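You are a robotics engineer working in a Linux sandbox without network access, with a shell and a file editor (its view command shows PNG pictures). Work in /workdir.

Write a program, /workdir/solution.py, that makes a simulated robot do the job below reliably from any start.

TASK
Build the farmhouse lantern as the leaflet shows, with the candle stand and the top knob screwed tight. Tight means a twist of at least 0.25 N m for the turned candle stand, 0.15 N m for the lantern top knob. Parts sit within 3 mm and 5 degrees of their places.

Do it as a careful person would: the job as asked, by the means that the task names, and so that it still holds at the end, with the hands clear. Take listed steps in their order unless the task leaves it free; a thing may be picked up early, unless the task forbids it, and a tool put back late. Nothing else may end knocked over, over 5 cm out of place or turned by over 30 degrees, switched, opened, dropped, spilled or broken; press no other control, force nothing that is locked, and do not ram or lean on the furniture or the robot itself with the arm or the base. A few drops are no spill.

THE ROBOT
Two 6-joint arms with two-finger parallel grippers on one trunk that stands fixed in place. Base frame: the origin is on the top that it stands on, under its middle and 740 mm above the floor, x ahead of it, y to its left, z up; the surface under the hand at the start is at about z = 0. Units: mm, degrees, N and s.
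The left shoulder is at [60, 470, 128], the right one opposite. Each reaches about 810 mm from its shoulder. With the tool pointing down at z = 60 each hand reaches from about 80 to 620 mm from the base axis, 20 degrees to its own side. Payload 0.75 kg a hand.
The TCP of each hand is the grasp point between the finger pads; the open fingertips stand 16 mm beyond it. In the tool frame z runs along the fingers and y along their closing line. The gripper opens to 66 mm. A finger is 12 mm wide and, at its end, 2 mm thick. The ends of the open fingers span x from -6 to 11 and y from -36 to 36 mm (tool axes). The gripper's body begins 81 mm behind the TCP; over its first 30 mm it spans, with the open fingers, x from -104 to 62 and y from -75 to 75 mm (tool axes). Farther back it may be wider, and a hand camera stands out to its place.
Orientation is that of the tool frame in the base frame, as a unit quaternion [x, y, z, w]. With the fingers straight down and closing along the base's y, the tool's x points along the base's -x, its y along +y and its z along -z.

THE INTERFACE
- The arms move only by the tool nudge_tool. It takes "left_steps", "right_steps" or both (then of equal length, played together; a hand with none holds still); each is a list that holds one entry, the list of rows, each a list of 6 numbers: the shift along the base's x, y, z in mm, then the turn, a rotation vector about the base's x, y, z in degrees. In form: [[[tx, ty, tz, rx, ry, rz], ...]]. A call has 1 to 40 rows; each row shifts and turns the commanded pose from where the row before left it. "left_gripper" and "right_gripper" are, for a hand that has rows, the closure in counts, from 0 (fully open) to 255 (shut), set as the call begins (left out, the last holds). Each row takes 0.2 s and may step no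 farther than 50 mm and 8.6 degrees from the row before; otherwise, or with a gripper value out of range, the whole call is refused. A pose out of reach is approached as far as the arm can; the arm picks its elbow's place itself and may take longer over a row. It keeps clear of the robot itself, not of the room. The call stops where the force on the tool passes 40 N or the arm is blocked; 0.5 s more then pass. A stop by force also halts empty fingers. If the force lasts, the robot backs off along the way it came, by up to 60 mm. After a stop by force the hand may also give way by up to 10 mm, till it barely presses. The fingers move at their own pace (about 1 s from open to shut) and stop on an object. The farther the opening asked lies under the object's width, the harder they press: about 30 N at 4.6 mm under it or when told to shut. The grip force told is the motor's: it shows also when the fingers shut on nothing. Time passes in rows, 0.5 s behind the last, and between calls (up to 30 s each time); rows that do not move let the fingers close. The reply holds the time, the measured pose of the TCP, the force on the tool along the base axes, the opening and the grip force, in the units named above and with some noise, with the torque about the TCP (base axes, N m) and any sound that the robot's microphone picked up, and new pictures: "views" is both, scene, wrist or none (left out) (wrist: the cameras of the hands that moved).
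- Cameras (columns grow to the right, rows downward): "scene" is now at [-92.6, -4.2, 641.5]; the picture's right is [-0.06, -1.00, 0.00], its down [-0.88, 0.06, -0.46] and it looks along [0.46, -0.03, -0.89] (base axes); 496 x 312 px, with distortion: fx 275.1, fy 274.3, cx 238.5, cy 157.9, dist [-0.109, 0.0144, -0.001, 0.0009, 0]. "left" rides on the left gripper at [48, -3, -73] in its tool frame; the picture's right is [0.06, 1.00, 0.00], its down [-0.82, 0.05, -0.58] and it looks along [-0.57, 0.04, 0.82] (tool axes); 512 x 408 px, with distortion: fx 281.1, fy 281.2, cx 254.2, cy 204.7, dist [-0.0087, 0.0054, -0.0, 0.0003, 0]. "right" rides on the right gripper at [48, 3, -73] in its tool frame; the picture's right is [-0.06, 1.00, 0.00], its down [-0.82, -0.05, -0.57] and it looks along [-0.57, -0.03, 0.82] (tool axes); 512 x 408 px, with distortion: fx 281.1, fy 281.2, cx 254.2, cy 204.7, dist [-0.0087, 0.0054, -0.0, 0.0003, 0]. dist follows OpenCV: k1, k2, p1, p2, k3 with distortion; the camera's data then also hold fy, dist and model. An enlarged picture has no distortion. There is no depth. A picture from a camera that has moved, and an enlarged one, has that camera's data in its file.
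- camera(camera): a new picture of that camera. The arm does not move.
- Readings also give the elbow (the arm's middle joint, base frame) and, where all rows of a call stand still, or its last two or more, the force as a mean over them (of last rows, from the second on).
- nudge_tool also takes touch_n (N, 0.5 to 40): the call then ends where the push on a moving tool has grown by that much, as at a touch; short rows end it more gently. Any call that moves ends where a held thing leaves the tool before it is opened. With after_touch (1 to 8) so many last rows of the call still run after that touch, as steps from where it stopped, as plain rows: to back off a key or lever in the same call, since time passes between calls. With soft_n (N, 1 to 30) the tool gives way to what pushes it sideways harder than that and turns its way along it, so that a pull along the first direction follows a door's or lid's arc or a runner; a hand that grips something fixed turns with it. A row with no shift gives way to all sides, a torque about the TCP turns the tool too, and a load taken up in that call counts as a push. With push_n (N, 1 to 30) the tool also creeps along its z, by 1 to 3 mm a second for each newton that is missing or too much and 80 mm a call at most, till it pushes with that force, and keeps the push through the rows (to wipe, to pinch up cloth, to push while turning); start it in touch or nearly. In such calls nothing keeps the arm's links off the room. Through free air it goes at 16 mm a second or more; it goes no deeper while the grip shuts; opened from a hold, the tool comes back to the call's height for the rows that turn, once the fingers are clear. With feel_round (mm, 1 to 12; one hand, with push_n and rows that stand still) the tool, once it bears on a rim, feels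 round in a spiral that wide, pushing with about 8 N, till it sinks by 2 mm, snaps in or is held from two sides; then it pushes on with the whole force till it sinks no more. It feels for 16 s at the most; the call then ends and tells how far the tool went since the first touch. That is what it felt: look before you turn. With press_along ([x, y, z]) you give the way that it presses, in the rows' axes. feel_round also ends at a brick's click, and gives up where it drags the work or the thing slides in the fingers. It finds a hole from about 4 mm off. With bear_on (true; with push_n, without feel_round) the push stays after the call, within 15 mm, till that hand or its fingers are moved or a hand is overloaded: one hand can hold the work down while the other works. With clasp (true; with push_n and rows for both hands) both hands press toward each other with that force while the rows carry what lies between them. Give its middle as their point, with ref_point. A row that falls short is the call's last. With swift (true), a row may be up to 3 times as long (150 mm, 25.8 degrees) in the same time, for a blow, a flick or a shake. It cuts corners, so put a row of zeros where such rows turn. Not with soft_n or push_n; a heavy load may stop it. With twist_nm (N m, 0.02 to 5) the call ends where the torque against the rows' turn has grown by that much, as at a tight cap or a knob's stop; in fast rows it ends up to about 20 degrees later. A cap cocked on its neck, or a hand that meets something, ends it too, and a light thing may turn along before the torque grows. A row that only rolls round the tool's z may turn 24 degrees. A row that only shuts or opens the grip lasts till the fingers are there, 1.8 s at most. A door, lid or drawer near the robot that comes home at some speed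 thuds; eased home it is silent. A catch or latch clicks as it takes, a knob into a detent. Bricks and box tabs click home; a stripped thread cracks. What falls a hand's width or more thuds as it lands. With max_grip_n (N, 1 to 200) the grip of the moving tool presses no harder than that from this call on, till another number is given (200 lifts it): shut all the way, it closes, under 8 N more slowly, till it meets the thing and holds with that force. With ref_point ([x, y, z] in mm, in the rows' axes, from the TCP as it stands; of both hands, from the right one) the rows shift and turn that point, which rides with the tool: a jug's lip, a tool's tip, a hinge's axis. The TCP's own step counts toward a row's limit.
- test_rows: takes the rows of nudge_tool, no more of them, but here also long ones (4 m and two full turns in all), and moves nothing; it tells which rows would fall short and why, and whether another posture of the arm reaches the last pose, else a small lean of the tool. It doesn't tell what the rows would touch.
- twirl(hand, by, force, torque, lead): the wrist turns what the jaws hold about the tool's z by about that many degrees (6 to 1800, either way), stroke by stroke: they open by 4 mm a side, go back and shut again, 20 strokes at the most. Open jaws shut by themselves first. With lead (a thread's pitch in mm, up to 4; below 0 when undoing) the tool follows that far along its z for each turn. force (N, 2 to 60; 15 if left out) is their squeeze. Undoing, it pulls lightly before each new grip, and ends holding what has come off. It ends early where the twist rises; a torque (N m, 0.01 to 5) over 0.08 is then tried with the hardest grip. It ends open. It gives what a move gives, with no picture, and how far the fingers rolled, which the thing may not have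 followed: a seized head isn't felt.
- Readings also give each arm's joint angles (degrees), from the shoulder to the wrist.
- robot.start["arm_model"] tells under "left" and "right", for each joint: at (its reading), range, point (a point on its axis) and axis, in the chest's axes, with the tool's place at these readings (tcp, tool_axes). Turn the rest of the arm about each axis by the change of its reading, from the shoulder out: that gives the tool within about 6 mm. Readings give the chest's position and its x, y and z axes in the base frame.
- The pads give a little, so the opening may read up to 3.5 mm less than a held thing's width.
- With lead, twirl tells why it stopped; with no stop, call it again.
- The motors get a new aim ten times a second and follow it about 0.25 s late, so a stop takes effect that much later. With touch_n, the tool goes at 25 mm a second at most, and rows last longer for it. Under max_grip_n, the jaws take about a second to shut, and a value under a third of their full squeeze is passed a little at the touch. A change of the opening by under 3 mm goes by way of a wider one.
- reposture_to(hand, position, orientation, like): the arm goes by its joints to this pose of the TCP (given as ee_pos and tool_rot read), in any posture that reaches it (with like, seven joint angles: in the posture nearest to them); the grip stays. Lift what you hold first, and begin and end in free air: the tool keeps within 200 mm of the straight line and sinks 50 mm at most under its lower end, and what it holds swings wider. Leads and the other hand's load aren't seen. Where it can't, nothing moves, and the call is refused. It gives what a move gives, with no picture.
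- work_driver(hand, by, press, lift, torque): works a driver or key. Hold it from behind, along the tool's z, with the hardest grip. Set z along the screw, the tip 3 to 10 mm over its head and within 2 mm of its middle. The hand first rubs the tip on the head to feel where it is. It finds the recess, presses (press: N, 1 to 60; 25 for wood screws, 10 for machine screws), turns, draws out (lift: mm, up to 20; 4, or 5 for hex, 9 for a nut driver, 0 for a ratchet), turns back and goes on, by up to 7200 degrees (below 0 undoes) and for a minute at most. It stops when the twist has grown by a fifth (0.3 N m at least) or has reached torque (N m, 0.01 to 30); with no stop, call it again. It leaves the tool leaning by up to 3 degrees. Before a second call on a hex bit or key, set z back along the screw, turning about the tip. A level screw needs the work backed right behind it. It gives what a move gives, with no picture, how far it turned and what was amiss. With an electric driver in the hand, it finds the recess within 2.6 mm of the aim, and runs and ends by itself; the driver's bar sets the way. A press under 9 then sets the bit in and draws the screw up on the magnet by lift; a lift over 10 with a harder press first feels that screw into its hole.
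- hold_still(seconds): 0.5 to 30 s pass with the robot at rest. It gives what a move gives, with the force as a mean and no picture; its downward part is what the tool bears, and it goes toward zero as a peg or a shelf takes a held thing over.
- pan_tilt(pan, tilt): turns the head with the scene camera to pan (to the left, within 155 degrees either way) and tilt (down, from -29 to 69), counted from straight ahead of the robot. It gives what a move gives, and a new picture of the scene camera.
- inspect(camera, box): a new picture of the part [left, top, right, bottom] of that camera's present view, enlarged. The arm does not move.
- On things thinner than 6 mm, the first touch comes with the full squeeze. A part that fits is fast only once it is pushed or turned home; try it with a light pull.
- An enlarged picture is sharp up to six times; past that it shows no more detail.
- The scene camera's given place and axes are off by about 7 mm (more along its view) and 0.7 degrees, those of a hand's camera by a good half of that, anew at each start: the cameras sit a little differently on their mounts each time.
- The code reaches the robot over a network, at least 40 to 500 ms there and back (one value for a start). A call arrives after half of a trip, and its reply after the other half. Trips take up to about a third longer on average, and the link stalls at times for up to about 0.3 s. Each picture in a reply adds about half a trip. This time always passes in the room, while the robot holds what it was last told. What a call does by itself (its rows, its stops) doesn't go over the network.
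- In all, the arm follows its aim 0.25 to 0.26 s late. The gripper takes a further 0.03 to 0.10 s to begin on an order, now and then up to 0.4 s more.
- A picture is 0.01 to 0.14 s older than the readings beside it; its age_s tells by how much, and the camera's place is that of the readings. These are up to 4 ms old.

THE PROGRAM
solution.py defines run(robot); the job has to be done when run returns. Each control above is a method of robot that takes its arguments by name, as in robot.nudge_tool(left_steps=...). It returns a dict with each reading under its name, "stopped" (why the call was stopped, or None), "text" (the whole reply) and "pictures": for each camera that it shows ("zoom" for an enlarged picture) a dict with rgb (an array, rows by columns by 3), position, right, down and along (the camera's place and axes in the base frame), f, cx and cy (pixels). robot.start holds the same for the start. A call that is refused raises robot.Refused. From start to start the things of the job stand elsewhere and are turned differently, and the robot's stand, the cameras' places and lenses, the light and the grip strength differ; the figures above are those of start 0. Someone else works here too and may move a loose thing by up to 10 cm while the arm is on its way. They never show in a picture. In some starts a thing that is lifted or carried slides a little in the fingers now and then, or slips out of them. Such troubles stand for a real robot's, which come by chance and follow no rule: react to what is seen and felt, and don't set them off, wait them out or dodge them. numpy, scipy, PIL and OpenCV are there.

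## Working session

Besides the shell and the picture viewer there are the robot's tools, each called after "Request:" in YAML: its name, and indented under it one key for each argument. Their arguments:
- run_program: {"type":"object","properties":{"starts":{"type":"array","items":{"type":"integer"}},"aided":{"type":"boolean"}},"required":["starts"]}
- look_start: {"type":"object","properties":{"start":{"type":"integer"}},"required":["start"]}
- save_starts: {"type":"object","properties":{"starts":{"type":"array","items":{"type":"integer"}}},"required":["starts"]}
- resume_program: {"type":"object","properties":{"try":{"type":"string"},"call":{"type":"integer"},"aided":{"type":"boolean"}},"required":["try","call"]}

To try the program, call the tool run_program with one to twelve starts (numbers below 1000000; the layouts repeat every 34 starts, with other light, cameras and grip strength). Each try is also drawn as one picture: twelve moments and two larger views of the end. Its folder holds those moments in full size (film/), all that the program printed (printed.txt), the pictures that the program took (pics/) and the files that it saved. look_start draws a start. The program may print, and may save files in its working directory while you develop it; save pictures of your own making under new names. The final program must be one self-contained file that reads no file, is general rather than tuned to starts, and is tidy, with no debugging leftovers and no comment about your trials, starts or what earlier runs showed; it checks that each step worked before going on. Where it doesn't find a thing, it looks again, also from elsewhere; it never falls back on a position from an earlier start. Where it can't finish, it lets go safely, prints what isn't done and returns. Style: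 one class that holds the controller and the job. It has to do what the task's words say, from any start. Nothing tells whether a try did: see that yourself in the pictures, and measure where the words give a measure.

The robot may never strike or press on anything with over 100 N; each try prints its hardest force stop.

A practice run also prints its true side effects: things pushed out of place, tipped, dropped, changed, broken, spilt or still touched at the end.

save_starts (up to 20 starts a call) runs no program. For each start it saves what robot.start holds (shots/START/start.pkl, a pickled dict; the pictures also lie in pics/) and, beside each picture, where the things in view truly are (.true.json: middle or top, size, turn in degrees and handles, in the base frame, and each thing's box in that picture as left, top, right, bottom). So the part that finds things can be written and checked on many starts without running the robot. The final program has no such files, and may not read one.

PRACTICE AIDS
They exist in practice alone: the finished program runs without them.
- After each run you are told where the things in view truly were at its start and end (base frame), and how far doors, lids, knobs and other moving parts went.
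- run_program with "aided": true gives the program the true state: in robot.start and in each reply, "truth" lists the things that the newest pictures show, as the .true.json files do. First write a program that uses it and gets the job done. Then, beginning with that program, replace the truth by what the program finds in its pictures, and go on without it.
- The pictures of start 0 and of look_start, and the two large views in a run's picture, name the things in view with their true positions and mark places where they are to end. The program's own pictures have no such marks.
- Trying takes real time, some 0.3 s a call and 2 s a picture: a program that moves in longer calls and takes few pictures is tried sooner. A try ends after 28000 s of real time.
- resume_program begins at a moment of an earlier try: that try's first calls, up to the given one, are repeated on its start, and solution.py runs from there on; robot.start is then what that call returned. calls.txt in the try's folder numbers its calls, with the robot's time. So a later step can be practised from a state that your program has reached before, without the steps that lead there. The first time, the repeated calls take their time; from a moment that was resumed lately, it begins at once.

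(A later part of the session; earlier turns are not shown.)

```bash
cd /workdir && cat src/a*.py
```

```text
"""Builds the farmhouse lantern with two arms, guided by edge models of its parts."""
import collections
import contextlib
import functools
import itertools

import cv2
import numpy as np
from scipy.optimize import least_squares
from scipy.sparse.csgraph import dijkstra
from scipy.spatial import ConvexHull, KDTree
from scipy.spatial.transform import Rotation

UP = np.array([0.0, 0.0, 1.0])
SIGHT = 30  # gaps wider than this are not told apart


# ---------------------------------------------------------------- rigid motions (mm, degrees)

def unit(v):
    v = np.asarray(v, float)
    return v / np.maximum(np.linalg.norm(v, axis=-1, keepdims=True), 1e-12)


def turn(vector):
    return cv2.Rodrigues(np.radians(np.asarray(vector, float)))[0]


def turn_of(rotation):
    return Rotation.from_matrix(rotation).as_rotvec(degrees=True)


def spin(axis, angle):
    """The rotation about one of the three axes; a stack of them for a stack of angles."""
    cos, sin = np.cos(np.radians(angle)), np.sin(np.radians(angle))
    i, j = (axis + 1) % 3, (axis + 2) % 3
    rotation = np.zeros(np.shape(angle) + (3, 3))
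    rotation[..., axis, axis] = 1
    rotation[..., i, i] = rotation[..., j, j] = cos
    rotation[..., j, i], rotation[..., i, j] = sin, -sin
    return rotation


rot_x, rot_y, rot_z = (functools.partial(spin, axis) for axis in range(3))
inverse = np.linalg.inv


def frame(origin=(0, 0, 0), rotation=np.eye(3)):
    pose = np.zeros(np.broadcast_shapes(np.shape(origin)[:-1], rotation.shape[:-2]) + (4, 4))
    pose[..., :3, :3], pose[..., :3, 3], pose[..., 3, 3] = rotation, origin, 1
    return pose


def apply(pose, points):
    origin = pose[:3, 3] if pose.ndim == 2 else pose[..., None, :3, 3]
    return np.asarray(points, float) @ np.swapaxes(pose[..., :3, :3], -1, -2) + origin


def shifted(pose, shift):
    return frame(pose[..., :3, 3] + shift, pose[..., :3, :3])


def stepped(pose, step):
    """The pose after a shift and a turn about its own origin, both in the outer axes."""
    return frame(pose[..., :3, 3] + step[:3], turn(step[3:]) @ pose[..., :3, :3])


def step_between(start, end):
    return np.r_[end[:3, 3] - start[:3, 3], turn_of(end[:3, :3] @ start[:3, :3].T)]


def heading_of(vector):
    return np.degrees(np.arctan2(vector[1], vector[0]))


def level(angle):
    return np.array([np.cos(np.radians(angle)), np.sin(np.radians(angle)), 0.0])


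def wrapped(angle, period=360.0):
    return (angle + period / 2) % period - period / 2


def upright(pose, heading):
    """The pose with its z axis as it is, turned about that till its x axis has the heading."""
    return pose @ frame(rotation=rot_z(heading - heading_of(pose[:3, 0])))


def lean_of(pose):
    return np.degrees(np.arccos(np.clip(pose[2, 2], -1, 1)))


# ---------------------------------------------------------------- shapes

class Lathe:
    """A body of revolution about z. The profile (r, z) runs anticlockwise round its section;
    a third entry marks a corner that shows as a ring."""

    def __init__(self, profile, clear=False, pitch=2.0, fewest=16):
        self.profile = np.array([p[:2] for p in profile], float)
        self.sharp = np.array([len(p) > 2 for p in profile])
        self.clear = clear
        self.radius, self.top = self.profile.max(axis=0)
        self.bottom = self.profile[:, 1].min()
        self.middle = UP * (self.top + self.bottom) / 2
        self.corners = np.vstack([polygon(r * np.cos(np.pi / 16), 16, z) for r, z in self.profile])
        along = np.roll(self.profile, -1, axis=0) - self.profile
        self.normals = unit(np.c_[along[:, 1], -along[:, 0]])
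        counts = np.where(self.profile[:, 0] > 0, np.clip(6.3 * self.profile[:, 0] / pitch, fewest, 72), 0).astype(int)
        self.ring = np.repeat(np.arange(len(counts)), counts)
        self.ring_angle = np.concatenate([(np.arange(n) + 0.5) * 2 * np.pi / max(n, 1) for n in counts])
        counts = np.maximum(np.linalg.norm(along, axis=1) / pitch, 1).astype(int)
        self.side = np.repeat(np.arange(len(counts)), counts)
        self.side_share = np.concatenate([(np.arange(n) + 0.5) / n for n in counts])[:, None]
        outline = np.round((self.profile - [0, self.bottom - SIGHT]) * 4).astype(np.int32)
        section = np.zeros(outline.max(axis=0)[::-1] + 4 * SIGHT, np.uint8)
        cv2.fillPoly(section, [outline], 1)
        self.field = (cv2.distanceTransform(1 - section, cv2.DIST_L2, 5) - cv2.distanceTransform(section, cv2.DIST_L2, 5)) / 4

    def cloud(self):
        return skin([self.corners], 10.0)

    def edges(self, eye):
        """Points and tangents of the rings and the outline as seen from the eye, and which of them count."""
        r, z = self.profile[self.ring].T
        cos, sin = np.cos(self.ring_angle), np.sin(self.ring_angle)
        radial = eye[0] * cos + eye[1] * sin - r
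        after, before = self.normals[self.ring], self.normals[self.ring - 1]
        faces_after = after[:, 0] * radial + after[:, 1] * (eye[2] - z) > 0
        faces_before = before[:, 0] * radial + before[:, 1] * (eye[2] - z) > 0
        shows = np.where(self.sharp[self.ring], faces_after | faces_before | self.clear,
                         (faces_after != faces_before) & (not self.clear))
        points, tangents, valid = [np.c_[r * cos, r * sin, z]], [np.c_[-sin, cos, 0 * z]], [shows]
        start, end = self.profile[self.side], np.roll(self.profile, -1, axis=0)[self.side]
        r, z = (start + self.side_share * (end - start)).T
        nr, nz = self.normals[self.side].T
        grazing = (nr * r + nz * (z - eye[2])) / ((nr + 1e-9) * max(np.hypot(eye[0], eye[1]), 1e-6))
        for sign in (1, -1):
            angle = np.arctan2(eye[1], eye[0]) + sign * np.arccos(np.clip(grazing, -1, 1))
            cos, sin = np.cos(angle), np.sin(angle)
            points.append(np.c_[r * cos, r * sin, z])
            tangents.append(np.c_[-nz * cos, -nz * sin, nr])
            valid.append((np.abs(grazing) < 0.97) & (nr > 0.1))
        return np.vstack(points), np.vstack(tangents), np.concatenate(valid)

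    def hides(self, points, eye):
        hidden = np.zeros(len(points), bool)
        if self.clear:
            return hidden
        rays = unit(eye - points)
        size = np.hypot(self.radius, (self.top - self.bottom) / 2)
        nearest = ((self.middle - points) * rays).sum(axis=1)
        near = np.flatnonzero(np.linalg.norm(points + rays * nearest[:, None] - self.middle, axis=1) < size)
        reach = np.maximum(nearest[near, None] + np.arange(-size, size, 1.0), 0)
        probes = points[near, None] + rays[near, None] * reach[..., None]
        hidden[near] = ((self.distance(probes) < -0.6) & (reach > 0.5)).any(axis=1)
        return hidden

    def distance(self, points):
        rows = np.clip((points[..., 2] - self.bottom + SIGHT) * 4 + 0.5, 0, self.field.shape[0] - 1).astype(int)
        columns = np.minimum(np.hypot(points[..., 0], points[..., 1]) * 4 + 0.5, self.field.shape[1] - 1).astype(int)
        return self.field[rows, columns]


class Solid:
    """Convex pieces, given by their corners, with the straight edges that show and any turned pieces."""

    def __init__(self, pieces, lines=(), turned=(), pitch=3.0, margin=-0.3):
        self.margin = margin
        self.pieces = list(pieces)
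        self.corners = np.vstack(self.pieces + [piece.corners for piece in turned])
        self.middle = np.vstack(self.pieces).mean(axis=0)
        self.hulls = [np.unique(ConvexHull(piece).equations.round(6), axis=0) for piece in pieces]
        self.turned = list(turned)
        self.lines = np.array(lines, float).reshape(-1, 2, 3)
        counts = np.maximum(np.linalg.norm(self.lines[:, 1] - self.lines[:, 0], axis=1) / pitch, 1).astype(int)
        self.line = np.repeat(np.arange(len(counts)), counts)
        self.share = np.array([(i + 0.5) / n for n in counts for i in range(n)]).reshape(-1, 1)

    def edges(self, eye):
        start, end = self.lines[self.line, 0], self.lines[self.line, 1]
        sets = [(start + self.share * (end - start), unit(end - start), np.ones(len(start), bool))]
        sets += [piece.edges(eye) for piece in self.turned]
        return tuple(np.concatenate(column) for column in zip(*sets))

    def cloud(self):
        return skin(self.pieces + [piece.corners for piece in self.turned], 10.0)

    def hides(self, points, eye):
        hidden = np.zeros(len(points), bool)
        for planes in self.hulls:
            if (planes[:, :3] @ eye + planes[:, 3]).max() < 5:
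                continue
            outside = points @ planes[:, :3].T + planes[:, 3] - self.margin
            rate = (eye - points) @ planes[:, :3].T
            crossing = -outside / np.where(np.abs(rate) < 1e-9, 1e-9, rate)
            enter = np.where(rate < 0, crossing, 0).max(axis=1)
            hidden |= np.maximum(enter, 0) < np.where(rate < 0, 1, crossing).min(axis=1)
        for piece in self.turned:
            hidden |= piece.hides(points, eye)
        return hidden

    def distance(self, points):
        gaps = [(points @ planes[:, :3].T + planes[:, 3]).max(axis=1) for planes in self.hulls]
        return np.min(gaps + [piece.distance(points) for piece in self.turned], axis=0)


def skin(pieces, pitch):
    """Points about a pitch apart all over the hulls of convex pieces."""
    points = [piece[ConvexHull(piece).vertices] for piece in pieces]
    for piece in pieces:
        for triangle in piece[ConvexHull(piece).simplices]:
            n = int(np.linalg.norm(triangle - np.roll(triangle, 1, axis=0), axis=1).max() / pitch) + 1
            points.append(np.array([(i, j, n - i - j) for i in range(n + 1) for j in range(n + 1 - i)]) / n @ triangle)
    corners, points = np.vstack(points[:len(pieces)]), np.vstack(points)
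    return np.vstack([thinned(corners, 2.0), thinned(points, pitch)])


def thinned(points, pitch):
    return points[np.unique(np.round(points / pitch), axis=0, return_index=True)[1]]


def box(xs, ys, zs):
    return np.array(list(itertools.product(xs, ys, zs)), float)


def polygon(apothem, sides, z, middle=(0, 0)):
    return np.array([level((i + 0.5) * 360 / sides) * apothem / np.cos(np.pi / sides) + [*middle, z]
                     for i in range(sides)])


def loop(corners):
    return list(zip(corners, np.roll(corners, -1, axis=0)))


def prism(apothem, sides, bottom, top):
    """The corners and the edges of an upright regular prism."""
    low, high = polygon(apothem, sides, bottom), polygon(apothem, sides, top)
    return np.vstack([low, high]), loop(low) + loop(high) + list(zip(low, high))
```

```bash
cd /workdir && cat src/b*.py src/c*.py
```

```text
# ---------------------------------------------------------------- the parts and the hand

RING = "ring"
TRAY_BED = 4.0
FLOOR_FEET, FLOOR_TOP, STUD_TOP, MORTISE_RADIUS = 3.0, 29.0, 43.0, 74.0
BLOCK_TOP, ROD_TOP = 19.0, 68.0
RIB_HEIGHTS = [0, 27, 40, 56, 72, 90, 110, 130, 155, 182.6, 187.7]
RIB_MIDDLES = [0, 0, -0.9, -3.7, -7.6, -13.2, -20.8, -29.4, -41.7, -56.4, -56.4]


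def rectangle(x, half_x, half_y, z):
    return box([x - half_x, x + half_x], [-half_y, half_y], [z])[[0, 1, 3, 2]]


def bolt(foot, top):
    return Lathe([(0, foot), (4, foot, RING), (4, top - 1), (3, top, RING), (0, top)])


def floor_shape():
    corners, lines = prism(95, 8, FLOOR_FEET, FLOOR_TOP)
    for angle in (0, 90, 180, 270):
        lines += loop(rectangle(MORTISE_RADIUS, 6.7, 8.7, FLOOR_TOP - 1.1) @ rot_z(angle).T)
    return Solid([corners - (corners[:, 2:] > FLOOR_FEET) * UP], lines, [bolt(FLOOR_TOP, STUD_TOP)])


def block_shape():
    corners, lines = prism(29, 4, 0, BLOCK_TOP)
    return Solid([corners], lines, [bolt(BLOCK_TOP, ROD_TOP)], pitch=2.0)


def rib_shape():
    """A rib stands on its foot at the origin and bends toward -x. It has a dark dot on each flank."""
    body = [rectangle(0, 5.1, 6.2, 0), rectangle(0, 6.25, 8, 2.1)]
    body += [rectangle(x, 6.25, 8, z) for x, z in zip(RIB_MIDDLES[1:], RIB_HEIGHTS[1:])]
    tenon = [rectangle(RIB_MIDDLES[-1], half, half, z) for half, z in ((5.4, 187.5), (5.4, 193.9), (2.3, 200))]
    pieces, lines = [], 2 * loop(body[0]) + loop(body[1]) + 2 * loop(body[-1]) + loop(tenon[-1])
    for flank in (8, -8):
        lines += loop(polygon(3.2, 14, 0) @ rot_x(90) + [-49.4, flank, 169.5])
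    for sections in (body, tenon):
        for low, high in zip(sections, sections[1:]):
            pieces.append(np.vstack([low, high]))
            lines += list(zip(low, high))
    return Solid(pieces, lines)


def tray_shape():
    """The rim of a tray whose long side runs along x."""
    rims = [box([s * 147, s * 155], [-135, 135], [0, 14]) for s in (1, -1)]
    rims += [box([-155, 155], [s * 127, s * 135], [0, 14]) for s in (1, -1)]
    lines = [([s * 153.6, -115, 14], [s * 153.6, 115, 14]) for s in (1, -1)]
    lines += [([-135, s * 134, 14], [135, s * 134, 14]) for s in (1, -1)]
    return Solid(rims, lines, pitch=6.0)


def leaflet_shape():
    """It stands on its lower edge, along y, and leans back toward +x."""
    face = np.array([[0, -210, 2], [0, 210, 2], [150, 210, 265], [150, -210, 265]], float)
    return Solid([np.vstack([face, box([0, 193], [-210, 210], [0])])], loop(face), pitch=6.0)


SHAPES = {
    "tray": tray_shape(),
    "leaflet": leaflet_shape(),
    "pole": Solid([np.vstack([polygon(56, 8, 0), polygon(56, 8, 20)]),
                   np.vstack([polygon(36, 8, 0), polygon(30, 8, 560, (-125, 0))])]),
    "plinth": Solid([np.vstack([polygon(112, 8, 0), polygon(112, 8, 25)]),
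                     np.vstack([polygon(75, 8, 0), polygon(75, 8, 170)])]),
    "zone": Lathe([(0, 0), (119, 0), (119, 85), (0, 85)]),  # the robot keeps its hand out of this, round the plinth
    "forearm": Solid([box([-25, 320], [-32, 32], [-25, 25])]),
    "floor": floor_shape(),
    "block": block_shape(),
    "rib": rib_shape(),
    "dish": Lathe([(4.5, 0, RING), (43.5, 0), (45.15, 1.45, RING), (46, 16, RING), (43, 16, RING), (42, 3.5),
                   (4.5, 3.5, RING)], clear=True, fewest=48),
    "stand": Lathe([(0, 12), (4.3, 12), (4.3, 0, RING), (26, 0, RING), (26, 4.9), (21.4, 10), (13.6, 14.4), (11.3, 19),
                    (11.3, 25), (12.7, 30.2), (29, 40, RING), (29, 54, RING), (26.4, 54, RING), (26.4, 46.3, RING),
                    (18.2, 46.3, RING), (18.2, 40, RING), (0, 40)]),
    "votive": Lathe([(0, 0), (15.5, 0), (17, 1.1), (17, 42, RING), (14.5, 42, RING), (14.5, 39.6), (2, 39.6),
                     (3.8, 44.5), (2.4, 52), (0, 57)]),
    "chimney": Lathe([(22.1, 0, RING), (24.5, 0, RING), (24.5, 62, RING), (22.1, 62, RING)], clear=True),
    "roof": Lathe([(4.5, 0), (41.5, 0, RING), (41.5, 3, RING), (12, 3, RING), (12, 18, RING), (4.5, 18, RING)]),
    "ring": Lathe([(21 + 6.3 * np.cos(a), 7 + 6.3 * np.sin(a)) for a in np.radians(np.arange(-90, 270, 30))]),
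    "bead": Lathe([(4.5, 0, RING), (6.9, 0.8), (10.2, 3), (11.95, 6.3), (12.5, 10), (11.95, 13.7), (10.2, 17),
                   (6.9, 19.2), (4.5, 20, RING)], pitch=1.5),
    "knob": Lathe([(0, 10), (4.2, 10), (4.2, 0, RING), (13.6, 0, RING), (13.6, 3.9, RING), (11.6, 5), (8.6, 8), (9.7, 12),
                   (12.8, 16), (15.55, 20), (15.55, 28), (14.05, 32), (9.9, 36), (5.2, 38.8), (0, 40)], pitch=1.5),
}


@functools.lru_cache(maxsize=None)
def hand_shape(opening):
    """The hand in the tool frame: two fingers, their carriages, the rail, the motor, the camera and a bracket."""
    inner = opening / 2
    finger = np.vstack([box([-2, 9], [inner, inner + 2.7], [15.5]), box([-21, 22], [inner + 4, inner + 22], [-30]),
                        box([-31, 30], [inner + 7, inner + 30], [-58])])
    carriage = box([-31, 30], [inner + 7, inner + 30], [-81, -58])
    body = [box([-24, 24], [-64, 64], [-112, -81]), box([-36, 24], [-32, 32], [-215, -112]),
            box([24, 62], [-16, 16], [-102, -68]), box([-112, -24], [-25, 25], [-132, -80])]
    return Solid([piece * [1, side, 1] for piece in (finger, carriage) for side in (1, -1)] + body, margin=1.0)


def finger_edges(opening):
    """The edges of the fingers that their own camera sees."""
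    lines = []
    for side in (1, -1):
        tip, heel, outer_tip, back, outer_back = (
            np.array([x, side * (opening / 2 + y), z]) for x, y, z in
            ((-1.1, 0, 15.3), (8.45, 0, 15.3), (8.45, 2.7, 15.3), (-21.35, 5.65, -40.3), (18, 21.2, -30.3)))
        lines += [(tip, back), (tip, heel), (outer_tip, outer_back)]
    return Solid([box([-1, 1], [-1, 1], [-200, -199])], lines, pitch=1.5)

# ---------------------------------------------------------------- seeing

class Node:
    """Something with a pose: a part, a hand or a camera. It rides on its parent."""

    def __init__(self, name, pose, shape=None, parent=None):
        self.name, self.local, self.shape, self.parent = name, pose, shape, parent

    pivot = np.zeros(3)  # the point about which a fit turns it, in its own frame
    axes = np.eye(3)  # the axes along and about which a fit moves it, in its parent's frame

    @property
    def pose(self):
        return self.local if self.parent is None else self.parent.pose @ self.local

    @pose.setter
    def pose(self, pose):
        self.local = pose if self.parent is None else inverse(self.parent.pose) @ pose

    @property
    def place(self):
        return self.pose[:3, 3]

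    @property
    def middle(self):
        return apply(self.pose, self.shape.middle)

    @property
    def size(self):
        return np.linalg.norm(self.shape.corners - self.shape.middle, axis=1).max()

    def may_hide(self, middle, size, eye):
        """Whether the node comes near the lines of sight to a ball of that size."""
        own = self.middle - eye
        share = np.clip(own @ (middle - eye) / np.sum((middle - eye) ** 2), 0, 1)
        return np.linalg.norm(own - share * (middle - eye)) < self.size + size

    def nudge(self, step):
        step = np.r_[self.axes @ step[:3], self.axes @ step[3:]]
        self.local = stepped(self.local @ frame(self.pivot), step) @ frame(-self.pivot)

    def drift(self, before):
        """The nudge that has brought it here from an earlier pose on its parent."""
        step = step_between(before @ frame(self.pivot), self.local @ frame(self.pivot))
        return np.r_[step[:3] @ self.axes, step[3:] @ self.axes]

    def attach(self, parent):
        pose, self.parent, self.axes = self.pose, parent, np.eye(3)
        self.pose = pose

    def chain(self):
        return [self] + ([] if self.parent is None else self.parent.chain())


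class View:
    """A picture without distortion, and the camera that took it."""

    def __init__(self, picture, camera):
        self.camera = camera
        self.f, self.middle = picture["f"], np.array([picture["cx"], picture["cy"]])
        self.rgb = np.ascontiguousarray(picture["rgb"])
        self.size = np.array(self.rgb.shape[1::-1])
        self.image = cv2.GaussianBlur(np.sqrt(self.rgb.astype(np.float32) + 8) * 20, (0, 0), 0.8)
        self._strengths = None

    def project(self, points):
        local = apply(inverse(self.camera.pose), points)
        depth = np.maximum(local[..., 2], 1.0)
        return local[..., :2] / depth[..., None] * self.f + self.middle, depth

    def rays(self, pixels):
        pixels = np.atleast_2d(pixels)
        return np.c_[(pixels - self.middle) / self.f, np.ones(len(pixels))] @ self.camera.pose[:3, :3].T

    def on_plane(self, pixels, height):
        rays = self.rays(pixels)
        return self.camera.place + rays * ((height - self.camera.place[2]) / rays[:, 2:])

    def inside(self, pixels, margin=3):
        return np.all((pixels >= margin) & (pixels <= self.size - 1 - margin), axis=-1)

    def sample(self, pixels, image=None):
        pixels = pixels.astype(np.float32)
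        return cv2.remap(self.image if image is None else image, pixels[..., 0], pixels[..., 1],
                         cv2.INTER_LINEAR, borderMode=cv2.BORDER_REPLICATE)

    def silhouette(self, body, margin=0):
        """The pixels that the body's convex hull covers, widened by the margin."""
        mask = np.zeros(self.size[::-1], np.uint8)
        hull = cv2.convexHull(np.round(self.project(apply(body.pose, body.shape.corners))[0]).astype(np.int32))
        cv2.fillConvexPoly(mask, hull, 1)
        if margin:
            cv2.polylines(mask, [hull], True, int(margin > 0), 2 * abs(margin))
        return mask > 0

    def tint(self, body):
        """Log red / green, log green / blue and log brightness of the brighter pixels that the body covers."""
        colours = self.rgb[self.silhouette(body)].astype(float)
        if not len(colours):
            return np.zeros(3)
        logs = np.log(np.median(colours[np.argsort(colours.sum(axis=1))[int(0.6 * len(colours)):]], axis=0) + 1)
        return np.r_[-np.diff(logs), logs.mean()]

    def blank(self, body):
        """Takes the edges that a body accounts for out of further searches."""
        mask = self.silhouette(body, 2)
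        for strength in self.strengths():
            strength[mask] = 0

    def strengths(self):
        """For each of twelve directions, how clearly an edge runs across it, from 0 to 1."""
        if self._strengths is None:
            gx, gy = (cv2.Sobel(self.image, cv2.CV_32F, *d, scale=1 / 8) for d in ((1, 0), (0, 1)))
            xx, xy, yy = (cv2.GaussianBlur((a * b).sum(axis=2), (0, 0), 0.7) for a, b in ((gx, gx), (gx, gy), (gy, gy)))
            size = np.sqrt(xx + yy)
            ridge = size / (size + 1.0 + cv2.GaussianBlur(size, (0, 0), 5.0))
            self._strengths = []
            for angle in np.arange(12) * np.pi / 12:
                c, s = np.float32(np.cos(angle)), np.float32(np.sin(angle))
                share = (c * c * xx + 2 * c * s * xy + s * s * yy) / (xx + yy + 1e-6)
                self._strengths.append(ridge * (share ** 4 - 0.27))
        return self._strengths


class Outline:
    """The edges of a body that one view should show, and the edges found near them."""

    def __init__(self, view, body, others=()):
        self.view, self.body = view, body
        pose, eye = body.pose, view.camera.place
        own_eye = apply(inverse(pose), eye)
        points, tangents, valid = body.shape.edges(own_eye)
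        pixels, depth = view.project(apply(pose, points))
        valid = valid & view.inside(pixels) & (depth > 15)
        valid &= np.linalg.norm(np.cross(tangents, unit(own_eye - points)), axis=1) > 0.25
        index = np.flatnonzero(valid)
        index = index[~body.shape.hides(points[index], own_eye)]
        middle, size = body.middle, body.size
        for other in others:
            if other is not body and len(index) and other.may_hide(middle, size, eye):
                into = inverse(other.pose)
                index = index[~other.shape.hides(apply(into @ pose, points[index]), apply(into, eye))]
        self.index, self.points = index, points[index]
        along = view.project(apply(pose, self.points + 0.1 * tangents[index]))[0] - pixels[index]
        self.normals = unit(along[:, ::-1] * [1, -1])
        self.pixels, self.scale = pixels[index], view.f / depth[index]
        self.found = self.quality = None

    def scores(self, low, high):
        """The mean edge strength under the outline for each whole-pixel shift from low to high."""
        strengths, size = self.view.strengths(), np.subtract(high, low) + 1
        total = np.zeros(size[::-1], np.float32)
        bins = np.round(np.arctan2(self.normals[:, 1], self.normals[:, 0]) * 12 / np.pi).astype(int) % 12
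        width, height = self.view.size
        for (u, v), b in zip((np.round(self.pixels).astype(int) + low).tolist(), bins.tolist()):
            u0, v0, u1, v1 = max(u, 0), max(v, 0), min(u + size[0], width), min(v + size[1], height)
            if u1 > u0 and v1 > v0:
                total[v0 - v:v1 - v, u0 - u:u1 - u] += strengths[b][v0:v1, u0:u1]
        return total / max(len(bins), 1)

    def snap(self, reach):
        """Takes the shift within reach (mm) that best lays the outline on the picture's edges."""
        span = int(np.clip(reach * np.median(self.scale), 2, 150))
        scores = self.scores((-span, -span), (span, span))
        grid = np.arange(-span, span + 1) / span
        scores *= 1 - 0.12 * (grid[None] ** 2 + grid[:, None] ** 2)
        shift = np.array(np.unravel_index(scores.argmax(), scores.shape)[::-1]) - span
        self.found = ((self.pixels + shift) * self.normals).sum(axis=1)[:, None]
        self.quality = np.ones_like(self.found)

    def search(self, reach):
        """Finds up to three edges across each point of the outline, within reach (mm)."""
        span = np.clip(reach * np.median(self.scale), 2.5, 40)
        across = np.arange(-span - 1, span + 1.01, 0.5)
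        line = self.pixels[:, None] + across[:, None] * self.normals[:, None]
        sideways = self.normals[:, None, ::-1] * [1, -1]
        colours = sum(self.view.sample(line + k * sideways) for k in (-2.4, -1.2, 0, 1.2, 2.4)) / 5
        slope = np.linalg.norm(colours[:, 2:] - colours[:, :-2], axis=2)
        left, middle, right = slope[:, :-2], slope[:, 1:-1], slope[:, 2:]
        peaks = np.where((middle > left) & (middle >= right) & self.view.inside(line[:, 2:-2], 1), middle, 0)
        offsets = across[2:-2] + 0.25 * (right - left) / np.maximum(2 * middle - left - right, 1e-6)
        best = np.argsort(-peaks, axis=1)[:, :3]
        peaks = np.take_along_axis(peaks, best, axis=1)
        self.found = (self.pixels * self.normals).sum(axis=1)[:, None] + np.take_along_axis(offsets, best, axis=1)
        self.quality = peaks ** 2 / (peaks ** 2 + 1.0) * np.sqrt(peaks / (peaks[:, :1] + 1e-6))

    def misses(self, width):
        """How far (mm) each point lies from its likeliest edge, and how much that edge counts."""
        pixels = self.view.project(apply(self.body.pose, self.points))[0]
        misses = (self.found - (pixels * self.normals).sum(axis=1)[:, None]) / self.scale[:, None]
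        spread = np.maximum(width, 0.8 / self.scale)[:, None]
        weights = self.quality / (1 + (misses / spread) ** 2) ** 2
        rows, best = np.arange(len(misses)), weights.argmax(axis=1)
        return misses[rows, best], weights[rows, best]

    def gradients(self):
        """The points in the room, and for each the way in which a move changes its miss."""
        points, camera = apply(self.body.pose, self.points), self.view.camera.pose
        local = apply(inverse(camera), points)
        inward = -(self.normals * local[:, :2]).sum(axis=1) / local[:, 2]
        return points, np.c_[self.normals, inward] @ camera[:3, :3].T

    @property
    def strength(self):
        return float(self.scores((-1, -1), (1, 1)).max()) if len(self.points) else 0.0

    @property
    def support(self):
        """The share of the outline that lies on edges of the picture."""
        if self.found is None or not len(self.points):
            return 0.0
        return float(np.mean(self.misses(0.5)[1] > 0.3))


def fit(pairs, free, others=(), reach=0.0, widths=(2.5, 1.2, 0.6, 0.35), guesses=()):
    """Moves the free nodes till the bodies' outlines lie on the edges in their views.

    pairs holds (view, body); free gives for each node how far its pose may be off, as six standard deviations
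    along and about its axes; reach (mm) is how far to search at first, and guesses holds nudges for the
    nodes to begin with. Returns the outlines."""
    nodes = list(free)
    start = {node: node.local for node in nodes}
    stiffness = np.concatenate([1 / np.square(np.asarray(free[node], float)) for node in nodes])
    outlines = []
    for node, guess in zip(nodes, guesses):
        node.nudge(guess)
    for width in ((None,) if reach else ()) + tuple(widths):
        outlines = [Outline(view, body, others) for view, body in pairs]
        usable = [outline for outline in outlines if len(outline.points) >= 6]
        for outline in usable:
            outline.snap(reach) if width is None else outline.search(2 * width)
        for _ in range(4):
            drift = np.concatenate([node.drift(start[node]) for node in nodes])
            matrix, vector = np.diag(stiffness), -stiffness * drift
            for outline in usable:
                misses, weights = outline.misses(1e3 if width is None else width)
                points, ways = outline.gradients()
                rows = np.zeros((len(points), 6 * len(nodes)))
                for i, node in enumerate(nodes):
                    sign = (node in outline.body.chain()) - (node in outline.view.camera.chain())
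                    if sign:
                        axes = sign * (node.parent.pose[:3, :3] if node.parent else np.eye(3)) @ node.axes
                        levers = np.radians(np.cross(points - apply(node.pose, node.pivot), ways))
                        rows[:, 6 * i:6 * i + 6] = np.c_[ways @ axes, levers @ axes]
                noise = 0.12 ** 2 + (0.4 / outline.scale) ** 2 + (3.0 if width is None else width / 3) ** 2
                weights = weights / noise * min(1.0, 60 / len(points))
                matrix += (rows.T * weights) @ rows
                vector += rows.T @ (weights * misses)
            for node, step in zip(nodes, np.linalg.solve(matrix, vector).reshape(-1, 6)):
                node.nudge(step)
    return outlines


def match(outlines):
    """How many points of the outlines lie closely on the edges found for them."""
    return sum(outline.misses(0.3)[1].sum() for outline in outlines if outline.found is not None)


def agreement(outlines):
    """The share of all the outlines' points that lie on edges."""
    return sum(o.support * len(o.points) for o in outlines) / max(sum(len(o.points) for o in outlines), 10)


def fit_anew(pairs, free, others=(), reach=0.0, tries=10, scatter=(2, 2, 2, 5, 5, 5)):
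    """Fits from several guesses at the first node's pose, since like edges lie side by side, and keeps the best fit."""
    before, spreads, fits = [node.local for node in free], np.array(list(free.values())), []
    guesses = np.random.default_rng(0).normal(size=(tries // 2, 6)) * np.minimum(spreads[0], scatter)
    for guess in np.vstack([np.zeros(6), guesses, -guesses]):
        outlines = fit(pairs, free, others, reach, (1.6, 0.8, 0.4), [guess])
        drifts = [node.drift(local) for node, local in zip(free, before)]
        fits.append((match(outlines) * (1 - 0.01 * np.sum((drifts / spreads) ** 2)), drifts))
        for node, local in zip(free, before):
            node.local = local
    return fit(pairs, free, others, 0, (0.6, 0.35), max(fits, key=lambda item: item[0])[1])


def overhead(pictures, camera, f=640.0):
    """Joins pictures of the scene camera into one view that looks straight down from where it stands."""
    down = Node(camera.name, frame(camera.place, np.array([[0.0, -1, 0], [-1, 0, 0], [0, 0, -1]])))
    down.attach(camera)
    middle, size = np.array([1.2, 1.35]) * f, (int(2.4 * f), int(1.3 * f))
    total = np.zeros(size[::-1] + (4,), np.float32)
    for picture in pictures:
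        rows, columns = (np.minimum(np.arange(n), np.arange(n)[::-1]) + 1.0 for n in picture["rgb"].shape[:2])
        weights = np.outer(rows, columns)[..., None]
        warp = lens(f, *middle) @ down.local[:3, :3].T @ inverse(lens(picture["f"], picture["cx"], picture["cy"]))
        total += cv2.warpPerspective(np.dstack([picture["rgb"] * weights, weights]).astype(np.float32), warp, size)
    rgb = total[..., :3] / np.maximum(total[..., 3:], 1e-3)
    return View({"rgb": rgb.astype(np.uint8), "f": f, "cx": middle[0], "cy": middle[1]}, down)


def lens(f, cx, cy):
    return np.array([[f, 0, cx], [0, f, cy], [0, 0, 1]])


def spot(view, shape, rests, area, spacing, count=6):
    """The poses in the area (x from, to, y from, to) at which a shape's outline best matches the view.

    rests holds the poses that it may have at the origin. Returns up to count of them, well apart, best first."""
    middle, found = shape.middle, []
    for x, y, rest in itertools.product(np.arange(area[0] + spacing / 2, area[1] + spacing / 2, spacing),
                                        np.arange(area[2] + spacing / 2, area[3] + spacing / 2, spacing), rests):
        body = Node("guess", shifted(rest, [x, y, 0]), shape)
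        anchor = apply(body.pose, middle)
        pixel = view.project(anchor)[0]
        if not view.inside(pixel, -20):
            continue
        outline = Outline(view, body)
        cell = view.project(anchor + box([-0.55 * spacing, 0.55 * spacing], [-0.55 * spacing, 0.55 * spacing], [0]))[0]
        low, high = (np.clip(np.round(corner - pixel), -150, 150).astype(int) for corner in (cell.min(0), cell.max(0)))
        scores = outline.scores(low, high) * min(1.0, len(outline.points) / 30)
        shift = np.array(np.unravel_index(scores.argmax(), scores.shape)[::-1]) + low
        found.append((scores.max(), shifted(body.pose, view.on_plane(pixel + shift, anchor[2])[0] - anchor)))
    best = []
    for _, pose in sorted(found, key=lambda item: -item[0]):
        if all(np.linalg.norm(apply(pose, middle) - apply(other, middle)) > 12 for other in best):
            best.append(pose)
            if len(best) == count:
                break
    return best
```

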